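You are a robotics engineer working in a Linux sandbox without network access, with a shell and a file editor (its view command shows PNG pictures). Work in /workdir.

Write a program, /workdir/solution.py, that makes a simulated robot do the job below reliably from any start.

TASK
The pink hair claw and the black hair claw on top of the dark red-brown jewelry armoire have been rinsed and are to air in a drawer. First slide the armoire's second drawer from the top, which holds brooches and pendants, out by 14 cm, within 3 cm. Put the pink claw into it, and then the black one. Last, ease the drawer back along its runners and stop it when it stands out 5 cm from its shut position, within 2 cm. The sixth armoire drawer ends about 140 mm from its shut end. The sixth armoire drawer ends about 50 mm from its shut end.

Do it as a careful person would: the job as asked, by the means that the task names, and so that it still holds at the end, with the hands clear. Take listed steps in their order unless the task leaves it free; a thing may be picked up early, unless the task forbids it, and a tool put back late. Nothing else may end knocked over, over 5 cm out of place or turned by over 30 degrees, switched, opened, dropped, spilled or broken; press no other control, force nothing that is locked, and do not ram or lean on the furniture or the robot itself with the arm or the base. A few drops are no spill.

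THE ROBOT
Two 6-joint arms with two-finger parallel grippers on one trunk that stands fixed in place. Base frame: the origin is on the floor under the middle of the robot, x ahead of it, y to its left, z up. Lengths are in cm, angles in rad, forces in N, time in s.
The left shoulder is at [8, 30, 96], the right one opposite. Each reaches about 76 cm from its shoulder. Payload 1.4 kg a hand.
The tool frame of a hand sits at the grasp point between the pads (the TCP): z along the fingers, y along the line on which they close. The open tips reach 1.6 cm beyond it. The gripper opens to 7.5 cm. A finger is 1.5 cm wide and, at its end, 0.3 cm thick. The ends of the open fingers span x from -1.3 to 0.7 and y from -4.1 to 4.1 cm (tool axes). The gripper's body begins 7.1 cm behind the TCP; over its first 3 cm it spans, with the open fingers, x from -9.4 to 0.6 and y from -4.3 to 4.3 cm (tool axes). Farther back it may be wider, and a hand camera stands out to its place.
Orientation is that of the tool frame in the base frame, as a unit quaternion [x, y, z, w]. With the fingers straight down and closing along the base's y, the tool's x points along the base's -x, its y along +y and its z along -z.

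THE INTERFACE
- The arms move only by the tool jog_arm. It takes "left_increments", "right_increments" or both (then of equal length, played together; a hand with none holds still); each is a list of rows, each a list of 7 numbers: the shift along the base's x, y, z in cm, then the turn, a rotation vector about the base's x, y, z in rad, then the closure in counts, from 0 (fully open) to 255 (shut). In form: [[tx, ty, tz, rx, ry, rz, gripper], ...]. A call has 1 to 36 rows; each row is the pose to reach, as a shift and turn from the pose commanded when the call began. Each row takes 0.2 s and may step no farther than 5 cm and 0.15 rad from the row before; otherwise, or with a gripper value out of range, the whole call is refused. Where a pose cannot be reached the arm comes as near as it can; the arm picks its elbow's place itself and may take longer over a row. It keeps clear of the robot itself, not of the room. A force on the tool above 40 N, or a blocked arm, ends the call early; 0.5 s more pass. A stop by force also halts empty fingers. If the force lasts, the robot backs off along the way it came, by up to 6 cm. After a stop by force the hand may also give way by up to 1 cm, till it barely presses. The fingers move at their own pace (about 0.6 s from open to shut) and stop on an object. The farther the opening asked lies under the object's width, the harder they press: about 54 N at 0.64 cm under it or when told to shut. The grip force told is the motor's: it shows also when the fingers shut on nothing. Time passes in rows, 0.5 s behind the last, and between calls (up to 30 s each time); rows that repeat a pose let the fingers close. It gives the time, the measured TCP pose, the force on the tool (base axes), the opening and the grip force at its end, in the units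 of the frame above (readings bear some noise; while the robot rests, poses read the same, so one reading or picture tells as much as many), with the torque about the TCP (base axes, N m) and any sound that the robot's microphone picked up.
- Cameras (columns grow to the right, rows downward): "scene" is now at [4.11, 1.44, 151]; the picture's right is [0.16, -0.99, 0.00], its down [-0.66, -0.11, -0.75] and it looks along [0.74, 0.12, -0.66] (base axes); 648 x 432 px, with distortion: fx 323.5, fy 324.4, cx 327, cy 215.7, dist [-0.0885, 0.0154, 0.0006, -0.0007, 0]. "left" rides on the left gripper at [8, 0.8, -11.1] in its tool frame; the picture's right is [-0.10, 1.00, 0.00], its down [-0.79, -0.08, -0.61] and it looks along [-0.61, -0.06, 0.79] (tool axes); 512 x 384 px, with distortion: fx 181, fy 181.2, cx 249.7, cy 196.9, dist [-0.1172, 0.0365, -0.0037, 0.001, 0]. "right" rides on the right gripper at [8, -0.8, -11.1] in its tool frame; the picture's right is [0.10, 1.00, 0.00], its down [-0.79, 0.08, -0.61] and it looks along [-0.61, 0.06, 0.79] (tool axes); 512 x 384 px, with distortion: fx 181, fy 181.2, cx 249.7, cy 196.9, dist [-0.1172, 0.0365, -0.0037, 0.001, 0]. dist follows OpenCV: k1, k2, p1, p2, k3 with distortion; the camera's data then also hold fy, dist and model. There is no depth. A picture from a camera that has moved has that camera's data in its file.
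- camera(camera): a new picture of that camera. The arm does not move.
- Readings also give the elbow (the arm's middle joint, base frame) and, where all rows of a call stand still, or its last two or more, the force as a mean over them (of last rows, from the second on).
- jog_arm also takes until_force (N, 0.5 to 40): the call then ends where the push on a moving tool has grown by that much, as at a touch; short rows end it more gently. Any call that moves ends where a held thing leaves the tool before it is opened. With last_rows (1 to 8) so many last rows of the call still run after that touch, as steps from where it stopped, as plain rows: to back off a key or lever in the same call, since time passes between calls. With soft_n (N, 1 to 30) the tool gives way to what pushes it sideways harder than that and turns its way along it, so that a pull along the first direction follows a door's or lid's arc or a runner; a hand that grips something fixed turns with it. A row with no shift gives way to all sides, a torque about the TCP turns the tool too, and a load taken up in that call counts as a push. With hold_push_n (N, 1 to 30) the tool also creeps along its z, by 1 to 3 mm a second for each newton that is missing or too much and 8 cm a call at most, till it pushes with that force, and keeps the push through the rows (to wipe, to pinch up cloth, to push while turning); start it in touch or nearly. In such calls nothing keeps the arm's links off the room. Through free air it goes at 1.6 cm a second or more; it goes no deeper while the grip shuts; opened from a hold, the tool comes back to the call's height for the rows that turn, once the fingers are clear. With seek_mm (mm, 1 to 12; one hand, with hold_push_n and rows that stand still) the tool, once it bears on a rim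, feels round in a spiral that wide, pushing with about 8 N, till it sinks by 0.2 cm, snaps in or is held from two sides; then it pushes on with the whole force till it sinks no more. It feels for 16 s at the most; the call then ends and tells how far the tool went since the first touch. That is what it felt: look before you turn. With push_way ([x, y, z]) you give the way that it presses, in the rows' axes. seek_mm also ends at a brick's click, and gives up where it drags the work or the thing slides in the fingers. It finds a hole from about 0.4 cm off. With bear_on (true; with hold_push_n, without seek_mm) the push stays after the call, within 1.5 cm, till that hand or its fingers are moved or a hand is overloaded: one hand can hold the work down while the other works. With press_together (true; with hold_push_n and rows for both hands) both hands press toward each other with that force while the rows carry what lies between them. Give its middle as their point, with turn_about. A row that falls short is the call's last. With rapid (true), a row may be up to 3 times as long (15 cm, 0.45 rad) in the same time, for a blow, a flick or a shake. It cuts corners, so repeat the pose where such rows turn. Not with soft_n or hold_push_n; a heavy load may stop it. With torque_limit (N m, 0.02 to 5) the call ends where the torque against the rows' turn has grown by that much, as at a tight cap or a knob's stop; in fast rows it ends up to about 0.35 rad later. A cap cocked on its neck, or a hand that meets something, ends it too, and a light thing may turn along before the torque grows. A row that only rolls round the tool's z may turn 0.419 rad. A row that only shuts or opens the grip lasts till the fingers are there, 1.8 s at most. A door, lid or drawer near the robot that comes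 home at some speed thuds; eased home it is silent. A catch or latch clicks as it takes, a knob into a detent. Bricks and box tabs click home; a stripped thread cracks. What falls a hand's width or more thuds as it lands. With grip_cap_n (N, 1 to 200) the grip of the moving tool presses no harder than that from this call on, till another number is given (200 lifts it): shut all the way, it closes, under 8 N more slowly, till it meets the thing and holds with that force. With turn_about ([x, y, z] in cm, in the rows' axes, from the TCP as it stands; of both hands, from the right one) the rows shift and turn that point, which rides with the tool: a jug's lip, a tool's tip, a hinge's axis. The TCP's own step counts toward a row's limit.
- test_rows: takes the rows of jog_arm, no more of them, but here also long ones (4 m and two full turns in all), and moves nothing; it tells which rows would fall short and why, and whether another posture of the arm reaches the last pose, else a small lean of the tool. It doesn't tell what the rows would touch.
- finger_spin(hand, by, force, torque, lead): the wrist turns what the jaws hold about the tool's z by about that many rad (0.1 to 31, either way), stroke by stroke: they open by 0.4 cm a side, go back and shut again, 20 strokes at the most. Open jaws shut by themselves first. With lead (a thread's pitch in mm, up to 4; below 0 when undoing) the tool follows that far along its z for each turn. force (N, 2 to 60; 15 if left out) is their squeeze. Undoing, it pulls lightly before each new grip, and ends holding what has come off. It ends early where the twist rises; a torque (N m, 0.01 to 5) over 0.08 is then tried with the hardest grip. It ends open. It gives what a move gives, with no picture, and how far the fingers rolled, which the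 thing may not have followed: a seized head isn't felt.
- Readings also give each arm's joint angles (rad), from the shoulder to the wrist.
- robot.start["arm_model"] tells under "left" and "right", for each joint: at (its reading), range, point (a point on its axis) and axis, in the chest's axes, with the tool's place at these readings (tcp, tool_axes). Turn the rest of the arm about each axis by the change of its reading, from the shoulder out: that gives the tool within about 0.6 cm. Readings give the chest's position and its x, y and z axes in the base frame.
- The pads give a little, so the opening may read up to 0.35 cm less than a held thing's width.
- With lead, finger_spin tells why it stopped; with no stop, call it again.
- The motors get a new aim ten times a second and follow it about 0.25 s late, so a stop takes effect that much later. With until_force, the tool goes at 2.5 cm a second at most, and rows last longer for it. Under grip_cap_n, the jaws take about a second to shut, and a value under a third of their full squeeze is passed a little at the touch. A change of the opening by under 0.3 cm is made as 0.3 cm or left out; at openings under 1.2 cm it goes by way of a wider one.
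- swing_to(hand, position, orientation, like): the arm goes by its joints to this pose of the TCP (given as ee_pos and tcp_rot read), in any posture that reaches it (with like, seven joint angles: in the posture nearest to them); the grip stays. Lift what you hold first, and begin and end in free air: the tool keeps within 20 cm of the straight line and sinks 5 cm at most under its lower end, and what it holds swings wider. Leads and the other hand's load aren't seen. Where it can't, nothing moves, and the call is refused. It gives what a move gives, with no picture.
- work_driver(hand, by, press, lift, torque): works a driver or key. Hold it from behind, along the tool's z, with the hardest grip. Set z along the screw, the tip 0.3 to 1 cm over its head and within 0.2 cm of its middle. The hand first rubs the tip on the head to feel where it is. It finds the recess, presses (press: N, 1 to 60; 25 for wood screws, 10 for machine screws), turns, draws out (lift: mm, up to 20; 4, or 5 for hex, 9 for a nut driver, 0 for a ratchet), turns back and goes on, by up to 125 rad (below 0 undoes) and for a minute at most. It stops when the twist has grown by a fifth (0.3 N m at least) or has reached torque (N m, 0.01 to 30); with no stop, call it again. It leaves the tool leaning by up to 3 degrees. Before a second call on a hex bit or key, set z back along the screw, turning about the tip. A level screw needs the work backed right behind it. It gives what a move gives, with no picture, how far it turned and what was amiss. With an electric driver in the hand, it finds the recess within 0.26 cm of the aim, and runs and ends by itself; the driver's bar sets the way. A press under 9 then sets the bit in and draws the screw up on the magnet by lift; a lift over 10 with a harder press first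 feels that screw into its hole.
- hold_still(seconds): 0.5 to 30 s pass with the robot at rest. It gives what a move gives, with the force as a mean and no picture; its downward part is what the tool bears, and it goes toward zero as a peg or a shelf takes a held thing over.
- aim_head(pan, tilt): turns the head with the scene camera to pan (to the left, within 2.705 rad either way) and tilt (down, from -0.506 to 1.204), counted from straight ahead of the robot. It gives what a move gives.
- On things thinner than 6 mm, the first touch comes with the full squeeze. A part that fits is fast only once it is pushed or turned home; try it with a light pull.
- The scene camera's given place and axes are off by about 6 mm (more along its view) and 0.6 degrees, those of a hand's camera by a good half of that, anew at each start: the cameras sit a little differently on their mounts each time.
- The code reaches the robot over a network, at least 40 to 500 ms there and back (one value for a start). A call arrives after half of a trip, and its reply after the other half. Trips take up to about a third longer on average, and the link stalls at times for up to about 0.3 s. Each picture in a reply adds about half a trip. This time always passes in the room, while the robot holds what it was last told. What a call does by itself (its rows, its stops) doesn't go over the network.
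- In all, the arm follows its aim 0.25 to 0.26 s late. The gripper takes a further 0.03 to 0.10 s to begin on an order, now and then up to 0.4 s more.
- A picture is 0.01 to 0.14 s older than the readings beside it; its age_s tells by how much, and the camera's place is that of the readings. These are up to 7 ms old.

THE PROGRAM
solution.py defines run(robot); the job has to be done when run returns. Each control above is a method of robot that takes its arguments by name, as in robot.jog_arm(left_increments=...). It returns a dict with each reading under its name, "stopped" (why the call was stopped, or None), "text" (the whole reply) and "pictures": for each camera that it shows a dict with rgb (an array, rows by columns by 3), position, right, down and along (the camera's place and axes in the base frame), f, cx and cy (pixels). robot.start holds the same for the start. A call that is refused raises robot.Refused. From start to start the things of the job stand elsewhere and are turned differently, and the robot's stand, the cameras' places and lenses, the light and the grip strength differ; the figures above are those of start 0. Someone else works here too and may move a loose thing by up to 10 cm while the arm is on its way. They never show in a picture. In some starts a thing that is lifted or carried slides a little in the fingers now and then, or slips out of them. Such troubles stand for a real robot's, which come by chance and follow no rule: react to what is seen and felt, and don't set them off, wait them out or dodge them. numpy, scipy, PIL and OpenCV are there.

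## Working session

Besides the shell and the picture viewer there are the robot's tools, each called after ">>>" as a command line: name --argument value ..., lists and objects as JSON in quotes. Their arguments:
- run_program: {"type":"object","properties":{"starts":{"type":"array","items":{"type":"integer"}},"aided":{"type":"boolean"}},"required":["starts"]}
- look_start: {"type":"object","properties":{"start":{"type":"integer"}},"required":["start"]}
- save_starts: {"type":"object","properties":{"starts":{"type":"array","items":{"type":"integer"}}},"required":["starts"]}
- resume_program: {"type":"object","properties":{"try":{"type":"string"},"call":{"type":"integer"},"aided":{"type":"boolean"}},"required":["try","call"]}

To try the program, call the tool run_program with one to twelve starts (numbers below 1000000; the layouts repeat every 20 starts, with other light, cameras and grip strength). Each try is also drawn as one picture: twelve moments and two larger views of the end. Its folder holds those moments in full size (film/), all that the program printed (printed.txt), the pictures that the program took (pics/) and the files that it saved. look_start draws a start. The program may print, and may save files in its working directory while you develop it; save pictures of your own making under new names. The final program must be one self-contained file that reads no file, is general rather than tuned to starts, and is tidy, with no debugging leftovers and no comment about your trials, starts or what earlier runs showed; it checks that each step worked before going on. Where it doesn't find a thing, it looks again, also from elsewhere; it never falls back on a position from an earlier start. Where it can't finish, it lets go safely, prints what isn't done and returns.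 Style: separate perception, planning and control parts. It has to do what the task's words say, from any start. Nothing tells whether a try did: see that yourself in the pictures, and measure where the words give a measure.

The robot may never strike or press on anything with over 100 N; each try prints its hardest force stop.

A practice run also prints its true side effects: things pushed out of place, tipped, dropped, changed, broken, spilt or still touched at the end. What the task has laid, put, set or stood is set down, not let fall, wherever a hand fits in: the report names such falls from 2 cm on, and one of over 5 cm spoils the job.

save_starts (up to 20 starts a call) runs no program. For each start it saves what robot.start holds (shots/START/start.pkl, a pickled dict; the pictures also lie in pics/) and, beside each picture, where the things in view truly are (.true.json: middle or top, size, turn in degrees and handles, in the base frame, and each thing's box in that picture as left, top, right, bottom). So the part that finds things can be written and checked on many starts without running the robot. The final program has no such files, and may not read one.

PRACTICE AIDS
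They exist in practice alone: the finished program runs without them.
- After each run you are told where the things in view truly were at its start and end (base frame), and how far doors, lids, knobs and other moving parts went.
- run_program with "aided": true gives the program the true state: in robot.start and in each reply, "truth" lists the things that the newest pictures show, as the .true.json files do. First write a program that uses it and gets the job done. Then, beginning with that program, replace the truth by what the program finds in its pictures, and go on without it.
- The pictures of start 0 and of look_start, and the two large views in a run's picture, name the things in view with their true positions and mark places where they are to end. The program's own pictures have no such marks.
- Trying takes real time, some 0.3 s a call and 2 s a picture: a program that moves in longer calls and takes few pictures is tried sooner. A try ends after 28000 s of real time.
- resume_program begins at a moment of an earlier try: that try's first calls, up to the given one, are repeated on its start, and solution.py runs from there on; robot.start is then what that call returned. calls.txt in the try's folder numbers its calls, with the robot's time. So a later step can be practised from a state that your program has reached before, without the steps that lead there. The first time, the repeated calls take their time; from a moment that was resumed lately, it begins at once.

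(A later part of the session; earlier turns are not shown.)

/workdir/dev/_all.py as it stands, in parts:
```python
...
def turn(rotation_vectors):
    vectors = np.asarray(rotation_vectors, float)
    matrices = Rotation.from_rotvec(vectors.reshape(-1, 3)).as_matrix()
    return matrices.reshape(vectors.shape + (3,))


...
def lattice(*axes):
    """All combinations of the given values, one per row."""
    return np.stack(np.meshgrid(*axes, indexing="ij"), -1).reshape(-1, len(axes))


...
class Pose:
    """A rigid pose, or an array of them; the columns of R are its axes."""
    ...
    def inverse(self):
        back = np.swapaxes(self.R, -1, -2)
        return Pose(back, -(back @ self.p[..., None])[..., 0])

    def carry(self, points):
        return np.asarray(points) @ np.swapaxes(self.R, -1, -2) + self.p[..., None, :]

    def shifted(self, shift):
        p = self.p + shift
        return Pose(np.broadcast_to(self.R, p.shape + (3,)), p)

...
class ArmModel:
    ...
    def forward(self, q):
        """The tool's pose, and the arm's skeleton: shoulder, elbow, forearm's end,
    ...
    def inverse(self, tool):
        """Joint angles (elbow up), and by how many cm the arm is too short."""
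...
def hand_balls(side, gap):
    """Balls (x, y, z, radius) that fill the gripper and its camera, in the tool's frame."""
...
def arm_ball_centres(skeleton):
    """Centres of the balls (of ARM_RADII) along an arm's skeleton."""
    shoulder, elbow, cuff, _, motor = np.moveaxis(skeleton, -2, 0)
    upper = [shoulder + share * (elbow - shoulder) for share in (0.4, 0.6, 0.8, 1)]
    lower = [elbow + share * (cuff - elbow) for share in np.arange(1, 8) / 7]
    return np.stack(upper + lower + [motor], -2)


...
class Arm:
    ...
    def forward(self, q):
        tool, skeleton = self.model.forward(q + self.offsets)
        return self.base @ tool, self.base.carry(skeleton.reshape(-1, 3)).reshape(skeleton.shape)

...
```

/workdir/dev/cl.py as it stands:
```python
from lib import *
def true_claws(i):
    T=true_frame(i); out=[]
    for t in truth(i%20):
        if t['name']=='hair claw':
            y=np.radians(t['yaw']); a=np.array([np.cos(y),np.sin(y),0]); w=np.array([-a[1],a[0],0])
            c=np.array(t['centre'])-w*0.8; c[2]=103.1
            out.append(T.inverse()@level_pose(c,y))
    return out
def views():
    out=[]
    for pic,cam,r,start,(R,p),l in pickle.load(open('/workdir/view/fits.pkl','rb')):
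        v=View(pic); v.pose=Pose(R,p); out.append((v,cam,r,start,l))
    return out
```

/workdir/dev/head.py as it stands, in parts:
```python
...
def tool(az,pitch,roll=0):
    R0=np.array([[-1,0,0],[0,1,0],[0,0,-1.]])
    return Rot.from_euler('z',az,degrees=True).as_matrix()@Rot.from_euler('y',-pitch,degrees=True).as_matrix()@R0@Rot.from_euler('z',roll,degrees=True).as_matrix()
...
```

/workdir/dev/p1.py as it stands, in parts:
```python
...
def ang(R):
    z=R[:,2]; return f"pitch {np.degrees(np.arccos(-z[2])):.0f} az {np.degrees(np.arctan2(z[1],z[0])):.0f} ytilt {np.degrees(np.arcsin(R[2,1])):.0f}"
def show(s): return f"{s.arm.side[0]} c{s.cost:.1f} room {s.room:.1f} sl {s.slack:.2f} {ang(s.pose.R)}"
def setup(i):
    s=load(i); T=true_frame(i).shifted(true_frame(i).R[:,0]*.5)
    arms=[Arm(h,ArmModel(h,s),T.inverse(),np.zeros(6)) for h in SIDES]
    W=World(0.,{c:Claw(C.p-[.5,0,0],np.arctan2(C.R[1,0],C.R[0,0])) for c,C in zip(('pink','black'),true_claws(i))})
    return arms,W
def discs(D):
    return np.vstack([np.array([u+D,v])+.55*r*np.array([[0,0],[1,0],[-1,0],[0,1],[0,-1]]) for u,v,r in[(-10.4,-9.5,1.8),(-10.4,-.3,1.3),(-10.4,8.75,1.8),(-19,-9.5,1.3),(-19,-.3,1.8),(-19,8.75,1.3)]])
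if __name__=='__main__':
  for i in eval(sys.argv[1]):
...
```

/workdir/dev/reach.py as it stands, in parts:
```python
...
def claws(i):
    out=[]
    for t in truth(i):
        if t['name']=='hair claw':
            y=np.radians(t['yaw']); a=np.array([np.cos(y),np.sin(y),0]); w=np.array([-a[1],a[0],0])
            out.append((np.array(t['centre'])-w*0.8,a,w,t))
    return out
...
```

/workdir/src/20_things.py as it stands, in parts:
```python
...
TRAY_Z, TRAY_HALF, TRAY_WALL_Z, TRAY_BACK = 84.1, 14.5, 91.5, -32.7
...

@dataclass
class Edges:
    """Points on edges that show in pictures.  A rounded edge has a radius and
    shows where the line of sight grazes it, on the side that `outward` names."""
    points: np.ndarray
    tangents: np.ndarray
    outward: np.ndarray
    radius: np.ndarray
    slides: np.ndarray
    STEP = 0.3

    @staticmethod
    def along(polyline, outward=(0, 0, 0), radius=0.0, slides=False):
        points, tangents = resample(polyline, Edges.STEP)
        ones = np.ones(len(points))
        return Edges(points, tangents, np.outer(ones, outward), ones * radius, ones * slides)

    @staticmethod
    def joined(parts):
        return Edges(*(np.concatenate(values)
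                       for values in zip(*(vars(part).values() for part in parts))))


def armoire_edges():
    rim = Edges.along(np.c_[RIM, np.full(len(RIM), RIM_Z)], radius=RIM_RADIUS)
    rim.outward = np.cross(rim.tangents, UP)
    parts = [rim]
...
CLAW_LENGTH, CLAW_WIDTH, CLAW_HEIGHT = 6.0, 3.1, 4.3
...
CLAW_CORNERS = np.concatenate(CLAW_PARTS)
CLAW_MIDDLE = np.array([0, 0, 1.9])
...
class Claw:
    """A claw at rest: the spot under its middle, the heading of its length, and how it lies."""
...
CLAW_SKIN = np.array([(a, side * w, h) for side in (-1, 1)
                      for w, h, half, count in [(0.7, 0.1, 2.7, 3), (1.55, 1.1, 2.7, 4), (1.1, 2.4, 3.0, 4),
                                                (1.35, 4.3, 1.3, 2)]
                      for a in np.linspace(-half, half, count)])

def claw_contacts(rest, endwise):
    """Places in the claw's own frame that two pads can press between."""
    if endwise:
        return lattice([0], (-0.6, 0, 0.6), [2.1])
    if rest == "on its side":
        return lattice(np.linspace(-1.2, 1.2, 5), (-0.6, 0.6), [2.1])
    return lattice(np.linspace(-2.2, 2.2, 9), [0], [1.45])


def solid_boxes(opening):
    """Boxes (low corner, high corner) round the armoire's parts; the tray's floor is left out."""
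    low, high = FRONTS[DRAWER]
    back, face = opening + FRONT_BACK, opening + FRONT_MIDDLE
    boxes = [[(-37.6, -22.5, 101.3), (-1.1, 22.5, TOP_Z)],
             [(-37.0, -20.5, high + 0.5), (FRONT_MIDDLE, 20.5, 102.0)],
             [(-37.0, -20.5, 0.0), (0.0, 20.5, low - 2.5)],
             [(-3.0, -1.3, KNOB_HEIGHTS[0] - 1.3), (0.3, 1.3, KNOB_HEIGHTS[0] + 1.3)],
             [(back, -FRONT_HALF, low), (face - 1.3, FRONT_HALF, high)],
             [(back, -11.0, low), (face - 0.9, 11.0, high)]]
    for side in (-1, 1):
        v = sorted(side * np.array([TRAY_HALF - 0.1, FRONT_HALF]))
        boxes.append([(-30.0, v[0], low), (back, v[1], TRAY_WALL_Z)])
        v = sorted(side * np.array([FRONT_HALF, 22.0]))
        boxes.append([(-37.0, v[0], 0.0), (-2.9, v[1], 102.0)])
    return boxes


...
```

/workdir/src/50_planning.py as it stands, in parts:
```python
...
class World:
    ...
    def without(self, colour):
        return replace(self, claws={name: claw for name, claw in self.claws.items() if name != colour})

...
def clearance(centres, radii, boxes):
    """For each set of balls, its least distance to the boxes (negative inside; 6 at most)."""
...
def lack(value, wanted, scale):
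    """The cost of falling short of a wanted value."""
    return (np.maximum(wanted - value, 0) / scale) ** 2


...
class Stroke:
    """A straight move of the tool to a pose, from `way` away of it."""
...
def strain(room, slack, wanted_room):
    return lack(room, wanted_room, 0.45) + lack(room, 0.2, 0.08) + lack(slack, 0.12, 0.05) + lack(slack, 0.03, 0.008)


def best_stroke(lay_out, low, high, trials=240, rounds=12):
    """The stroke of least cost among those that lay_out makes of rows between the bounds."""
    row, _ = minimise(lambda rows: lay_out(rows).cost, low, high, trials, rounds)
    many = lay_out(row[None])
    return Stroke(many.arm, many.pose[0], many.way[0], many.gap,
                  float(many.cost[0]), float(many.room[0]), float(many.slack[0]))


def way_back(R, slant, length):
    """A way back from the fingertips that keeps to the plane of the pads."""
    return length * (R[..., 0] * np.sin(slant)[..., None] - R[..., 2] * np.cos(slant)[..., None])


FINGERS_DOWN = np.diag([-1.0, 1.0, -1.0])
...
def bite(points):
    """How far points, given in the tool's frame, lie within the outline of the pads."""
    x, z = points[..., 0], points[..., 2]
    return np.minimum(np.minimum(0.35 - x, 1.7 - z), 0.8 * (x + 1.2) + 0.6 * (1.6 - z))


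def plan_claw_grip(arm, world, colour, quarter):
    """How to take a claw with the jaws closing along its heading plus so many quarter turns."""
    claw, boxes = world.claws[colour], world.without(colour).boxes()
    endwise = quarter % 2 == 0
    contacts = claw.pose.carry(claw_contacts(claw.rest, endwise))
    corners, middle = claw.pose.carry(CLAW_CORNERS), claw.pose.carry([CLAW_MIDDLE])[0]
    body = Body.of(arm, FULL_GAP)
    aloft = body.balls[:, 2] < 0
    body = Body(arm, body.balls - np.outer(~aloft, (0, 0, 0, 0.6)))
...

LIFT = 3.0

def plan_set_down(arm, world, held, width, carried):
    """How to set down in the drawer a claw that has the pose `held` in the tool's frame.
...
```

```bash
cd /workdir && python3 - <<'E'
s=open('src/20_things.py').read()
a=s.index('def claw_contacts'); b=s.index('def solid_boxes')
s=s[:a]+'''@dataclass
class Grip:
    """A way to hold a claw: endwise or across, the width between the pads, the places (in the
    claw's frame) that they press between, the height that the fingers stay over, and a cost."""
    endwise: bool
    width: float
    contacts: np.ndarray
    floor: float
    cost: float


BY_ENDS = Grip(True, CLAW_LENGTH, lattice([0], (-0.6, 0, 0.6), [2.1]), 0.0, 0.0)
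BY_TEETH = Grip(False, CLAW_WIDTH, lattice(np.linspace(-2.2, 2.2, 9), [0], [1.45]), 0.0, 0.0)
BY_WING_ENDS = Grip(True, 2.6, lattice([0], (-0.9, 0, 0.9), [3.8]), 2.4, 3.0)
BY_WINGS = Grip(False, 2.7, lattice((-0.6, 0, 0.6), [0], [3.9]), 2.4, 8.0)
BY_HEIGHT = Grip(False, CLAW_HEIGHT, lattice((-0.8, 0, 0.8), (-0.5, 0, 0.5), [2.1]), 0.0, 2.0)
GRIPS = {"upright": [BY_ENDS, BY_TEETH, BY_WING_ENDS, BY_WINGS],
         "on its side": [BY_ENDS, BY_HEIGHT],
         "upside down": [BY_ENDS, BY_TEETH]}


'''+s[b:]
open('src/20_things.py','w').write(s)

s=open('src/50_planning.py').read()
a=s.index('@dataclass\nclass Body'); b=s.index('@dataclass\nclass Stroke')
s=s[:a]+'''@dataclass
class Body:
    """An arm with its gripper at one opening, and with what it holds, as balls."""
    arm: Arm
    balls: np.ndarray

    @staticmethod
    def of(arm, gap, held=None):
        balls = hand_balls(arm.side, gap)
        if held:
            balls = np.vstack([balls, np.c_[held.carry(CLAW_SKIN), np.zeros(len(CLAW_SKIN))]])
        return Body(arm, balls)

    def room(self, q, boxes, tool=None):
        """Clearance at these joint angles; a tool pose that is out of reach may be given too."""
        reached, skeleton = self.arm.forward(q)
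        centres = np.concatenate([(tool or reached).carry(self.balls[:, :3]), arm_ball_centres(skeleton)], -2)
        return clearance(centres, np.r_[self.balls[:, 3], ARM_RADII], boxes)

    def check(self, tool, boxes):
        """Clearance and joint slack at these poses of the tool."""
        q, slack = self.arm.inverse(tool)
        return self.room(q, boxes, tool), slack


'''+s[b:]
a=s.index('def plan_claw_grip'); b=s.index('LIFT = 3.0')
s=s[:a]+'''def plan_claw_grip(arm, world, colour, grip, flip):
    """How to take a claw by a grip, from one or (with flip) the other side."""
    claw, boxes = world.claws[colour], world.without(colour).boxes()
    contacts = claw.pose.carry(grip.contacts)
    corners = claw.pose.carry(CLAW_CORNERS[CLAW_CORNERS[:, 2] > grip.floor])
    middle = claw.pose.carry([CLAW_MIDDLE])
    heading = claw.yaw + grip.endwise * np.pi / 2 + flip * np.pi
    balls = hand_balls(arm.side, FULL_GAP)
    fingers, body = balls[balls[:, 2] > -3], Body(arm, balls[balls[:, 2] <= -3])

    def lay_out(rows):
        skew, roll, pitch, ahead, height, slant = rows.T
        level = turn(np.outer(heading + skew, UP))
        R = level @ turn(np.outer(roll, OUT)) @ turn(np.outer(-pitch, ALONG)) @ FINGERS_DOWN
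        pad = contacts.mean(0) + ahead[:, None] * level[..., 0] + np.outer(height, UP)
        pad += R[..., 1] * dot(contacts.mean(0) - pad, R[..., 1])[:, None]
        pose = Pose(R, pad + 0.6 * R[..., 0])
        stroke = Stroke(arm, pose, way_back(R, slant, 6.5), FULL_GAP)
        path = stroke.along([0, 0.5, 1])
        room, slack = np.min(body.check(path, boxes), 1)
        room = np.minimum(room, clearance(path.carry(fingers[:, :3]), fingers[:, 3], boxes[1:]).min(0))
        slack = np.minimum(slack, arm.inverse(pose.shifted(LIFT * UP))[1] + 0.04)
        skim = (pose.carry(fingers[:, :3])[..., 2] - fingers[:, 3]).min(-1) - claw.spot[2]
        skim -= grip.floor - (grip.floor > 0) * np.abs(R[:, 2, 1]) * (FULL_GAP - grip.width) / 2
        local = pose.inverse()
        lever = np.linalg.norm((local.carry(contacts) - local.carry(middle))[..., ::2], axis=-1)
        depth = (bite(local.carry(contacts)) - 0.1 * (lever - lever.min(-1, keepdims=True))).max(-1)
        play = FULL_GAP / 2 - np.abs(local.carry(corners)[..., 1]).max(-1)
        cost = (strain(room, slack, 1.3) + lack(skim, 0.65, 0.15) + lack(depth, 0.9, 0.25) + lack(depth, 0.3, 0.05)
                + lack(play, 1.3, 0.45) + (skew / 0.2) ** 2 + (roll / 0.15) ** 2 + (ahead / 2.0) ** 2
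                + (slant / 0.7) ** 2 + (pitch / 1.0) ** 4 + lack(stroke.way[:, 2], 2.5, 2.0) + grip.cost)
        return replace(stroke, cost=cost, room=np.min([room, skim, depth, play], 0), slack=slack)

    return best_stroke(lay_out, (-0.6, -0.45, -0.6, -3.0, -1.0, -1.0), (0.6, 0.45, 1.65, 3.0, 2.0, 0.6))


def may_reach(arm, claw, grip, flip):
    """A quick test of whether a grip is worth planning."""
    skew, pitch = lattice((-0.35, 0, 0.35), np.linspace(-0.4, 1.6, 11)).T
    heading = claw.yaw + grip.endwise * np.pi / 2 + flip * np.pi
    R = turn(np.outer(heading + skew, UP)) @ turn(np.outer(-pitch, ALONG)) @ FINGERS_DOWN
    return arm.inverse(Pose(R, claw.pose.carry(grip.contacts).mean(0) - R[..., 2]))[1].max() > -0.05


@dataclass
class Transfer:
    """The taking of a claw and its setting down."""
    grip: Grip
    take: Stroke
    put: Stroke

    @property
    def cost(self):
        return self.take.cost + self.put.cost


def plan_transfer(arms, world, colour):
    """The best way to bring a claw into the drawer, or None if no arm can."""
    claw = world.claws[colour]
    takes = [(plan_claw_grip(arm, world, colour, grip, flip), grip)
             for arm in arms for grip in GRIPS[claw.rest] for flip in (0, 1) if may_reach(arm, claw, grip, flip)]
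    best = None
    for take, grip in sorted(takes, key=lambda pair: pair[0].cost):
        if best and take.cost + 1.5 > best.cost:
            break
        if take.feasible:
            held = take.pose.inverse() @ claw.pose
            option = Transfer(grip, take, plan_set_down(take.arm, world.without(colour), held, grip.width, take.pose.R))
            if option.put.feasible and (not best or option.cost < best.cost):
                best = option
    return best


'''+s[b:]
open('src/50_planning.py','w').write(s)
s=open('dev/p1.py').read()
a=s.index("if __name__")
s=s[:a]+'''GN={id(BY_ENDS):'L',id(BY_TEETH):'W',id(BY_WING_ENDS):'wL',id(BY_WINGS):'wW',id(BY_HEIGHT):'H'}
if __name__=='__main__':
  for i in eval(sys.argv[1]):
    arms,W=setup(i); W.opening=15.5; W.trinkets=discs(15.5)
    for col in('pink','black'):
        t=time.time(); T=plan_transfer(arms,W,col)
        if T is None: print(i,col,'NONE'); continue
        C=T.put.pose@T.take.pose.inverse()@W.claws[col].pose; m=C.carry([CLAW_MIDDLE])[0]
        print(i,col[0],GN[id(T.grip)],show(T.take),'->',show(T.put)[2:],m[:2].round(0),'tilt',round(np.degrees(np.arccos(min(1,C.R[2,2])))),round(time.time()-t))
        W.claws[col]=Claw(np.r_[m[:2],TRAY_Z],np.arctan2(C.R[1,0],C.R[0,0]))
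'''
s=s.replace('''f"pitch {np.degrees(np.arccos(-z[2])):.0f} az {np.degrees(np.arctan2(z[1],z[0])):.0f} ytilt {np.degrees(np.arcsin(R[2,1])):.0f}"''','''f"p{np.degrees(np.arccos(-z[2])):.0f} az{np.degrees(np.arctan2(z[1],z[0])):.0f} y{np.degrees(np.arcsin(R[2,1])):.0f}"''').replace("room {s.room:.1f} sl {s.slack:.2f}","r{s.room:.1f} s{s.slack:.2f}")
open('dev/p1.py','w').write(s)
E
export OMP_NUM_THREADS=1 OPENBLAS_NUM_THREADS=1; (python3 dev/p1.py "range(0,10)" > view/p1a.txt &  python3 dev/p1.py "range(10,20)" > view/p1b.txt; wait); cat view/p1a.txt view/p1b.txt
```

```text
0 p L r c1.6 r0.7 s0.12 p32 az-92 y-0 -> c1.4 r1.3 s0.12 p42 az-171 y6 [3. 0.] tilt 11 3
0 b wL r c6.1 r0.5 s0.12 p51 az-115 y0 -> c0.3 r1.6 s0.12 p47 az-176 y4 [2. 7.] tilt 6 5
1 p L l c3.4 r0.7 s0.12 p67 az175 y-0 -> c3.3 r1.2 s0.74 p43 az-173 y5 [3. 0.] tilt 25 1
1 b wL l c8.1 r0.6 s0.11 p75 az177 y-0 -> c2.6 r1.3 s0.81 p53 az171 y-6 [ 2. 10.] tilt 22 4
2 p L l c7.9 r0.6 s0.11 p83 az162 y2 -> c6.3 r1.2 s0.97 p44 az179 y-1 [2. 1.] tilt 39 4
2 b W r c3.6 r0.6 s0.11 p49 az-74 y-0 -> c4.2 r1.2 s0.84 p35 az-102 y-4 [4. 8.] tilt 15 5
3 p W r c10.7 r0.4 s0.06 p52 az-116 y-1 -> c0.7 r1.4 s0.63 p48 az-106 y-10 [3. 4.] tilt 10 4
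3 b wL r c5.9 r0.6 s0.12 p48 az-117 y-0 -> c0.1 r1.7 s0.12 p49 az178 y-2 [ 2. -5.] tilt 2 3
4 p wW r c18.6 r0.4 s0.07 p61 az-134 y-10 -> c0.2 r1.6 s0.82 p57 az-103 y-12 [3. 4.] tilt 5 2
4 b L r c2.0 r0.7 s0.12 p47 az-168 y-0 -> c3.8 r1.0 s0.71 p45 az-175 y13 [ 2. -4.] tilt 13 2
5 p L r c6.3 r0.6 s0.08 p53 az-113 y-6 -> c0.6 r1.5 s0.32 p42 az178 y-1 [2. 1.] tilt 12 3
5 b L r c1.9 r0.7 s0.21 p45 az176 y-0 -> c4.9 r1.1 s0.79 p31 az-144 y13 [6. 3.] tilt 21 2
6 p L r c4.5 r0.6 s0.10 p51 az-119 y-3 -> c0.8 r1.4 s0.40 p42 az-177 y2 [ 2. -1.] tilt 10 2
6 b W r c1.9 r0.6 s0.14 p34 az-115 y-0 -> c2.0 r1.4 s1.00 p37 az-128 y-18 [2. 7.] tilt 18 2
7 p W l c2.4 r0.6 s0.12 p46 az171 y0 -> c0.7 r1.4 s0.98 p39 az179 y-1 [ 3. -8.] tilt 7 2
7 b L l c2.5 r0.7 s0.12 p57 az122 y0 -> c2.4 r1.2 s0.92 p43 az171 y-7 [3. 1.] tilt 16 3
8 p L r c5.0 r0.6 s0.10 p52 az-94 y-5 -> c0.6 r1.5 s0.14 p41 az-180 y0 [2. 1.] tilt 11 4
8 b W r c1.5 r0.6 s0.12 p26 az-128 y-0 -> c1.3 r1.6 s0.20 p21 az-112 y-7 [ 4. -8.] tilt 10 3
9 p wW r c21.8 r0.2 s0.07 p82 az-162 y4 -> c5.4 r1.4 s0.60 p58 az-173 y5 [2. 4.] tilt 24 3
9 b L r c2.1 r0.7 s0.12 p50 az-133 y0 -> c3.8 r1.1 s0.61 p45 az-170 y13 [ 3. -4.] tilt 15 2
10 p W l c2.2 r0.6 s0.14 p41 az-179 y-0 -> c1.5 r1.3 s0.93 p35 az179 y-1 [ 3. -8.] tilt 7 2
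10 b W l c2.8 r0.6 s0.12 p52 az159 y0 -> c1.6 r1.5 s1.01 p40 az-180 y0 [2. 8.] tilt 12 3
11 p W r c2.5 r0.6 s0.12 p48 az-134 y-0 -> c1.4 r1.4 s0.71 p40 az-169 y9 [3. 6.] tilt 13 3
11 b W r c1.8 r0.6 s0.12 p32 az-98 y0 -> c1.4 r1.6 s0.57 p26 az-107 y-7 [ 4. -9.] tilt 10 3
12 p L r c1.7 r0.7 s0.12 p39 az-125 y-0 -> c1.6 r1.2 s0.46 p42 az-175 y3 [3. 1.] tilt 5 2
12 b W r c2.7 r0.6 s0.12 p52 az-143 y0 -> c1.7 r1.4 s0.36 p41 az175 y-4 [2. 9.] tilt 12 3
13 p L r c1.6 r0.7 s0.12 p28 az-150 y0 -> c1.6 r1.4 s0.61 p42 az-170 y8 [ 3. -0.] tilt 15 3
13 b W r c2.6 r0.6 s0.12 p49 az-110 y-0 -> c1.6 r1.4 s0.56 p38 az-178 y1 [3. 7.] tilt 11 2
14 p W r c4.3 r0.6 s0.11 p71 az-148 y0 -> c6.2 r1.2 s0.31 p46 az-178 y2 [2. 7.] tilt 25 3
14 b L r c5.0 r0.6 s0.10 p51 az-158 y5 -> c1.0 r1.4 s0.24 p42 az-176 y3 [ 2. -2.] tilt 9 3
15 p W r c3.2 r0.6 s0.12 p58 az-177 y-0 -> c2.4 r1.4 s0.73 p42 az-179 y1 [2. 7.] tilt 16 2
15 b W r c2.5 r0.6 s0.12 p48 az-143 y-0 -> c0.7 r1.4 s0.13 p40 az-180 y0 [ 3. -8.] tilt 8 2
16 p W l c2.7 r0.6 s0.12 p51 az155 y0 -> c0.9 r1.4 s0.99 p40 az180 y-0 [ 2. -8.] tilt 11 2
16 b L l c1.8 r0.7 s0.12 p42 az145 y-0 -> c1.4 r1.3 s0.91 p43 az-168 y10 [ 2. -1.] tilt 10 2
17 p L r c4.2 r0.6 s0.11 p68 az-125 y0 -> c3.1 r1.3 s0.15 p43 az-174 y5 [ 2. -2.] tilt 26 1
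17 b L r c1.9 r0.7 s0.12 p46 az-159 y0 -> c4.1 r1.1 s0.40 p30 az-154 y8 [6. 2.] tilt 19 2
18 p L l c1.9 r0.6 s0.12 p45 az-175 y0 -> c1.5 r1.2 s0.89 p43 az169 y-9 [3. 1.] tilt 9 2
18 b W l c3.1 r0.6 s0.12 p58 az180 y-0 -> c3.7 r1.1 s1.02 p48 az126 y16 [ 1. 10.] tilt 20 2
19 p L l c2.3 r0.7 s0.12 p52 az175 y0 -> c1.5 r1.2 s0.98 p44 az-172 y6 [ 2. -1.] tilt 10 3
19 b W r c2.0 r0.6 s0.13 p37 az-161 y0 -> c1.1 r1.5 s0.77 p34 az-100 y-7 [4. 7.] tilt 7 4
```

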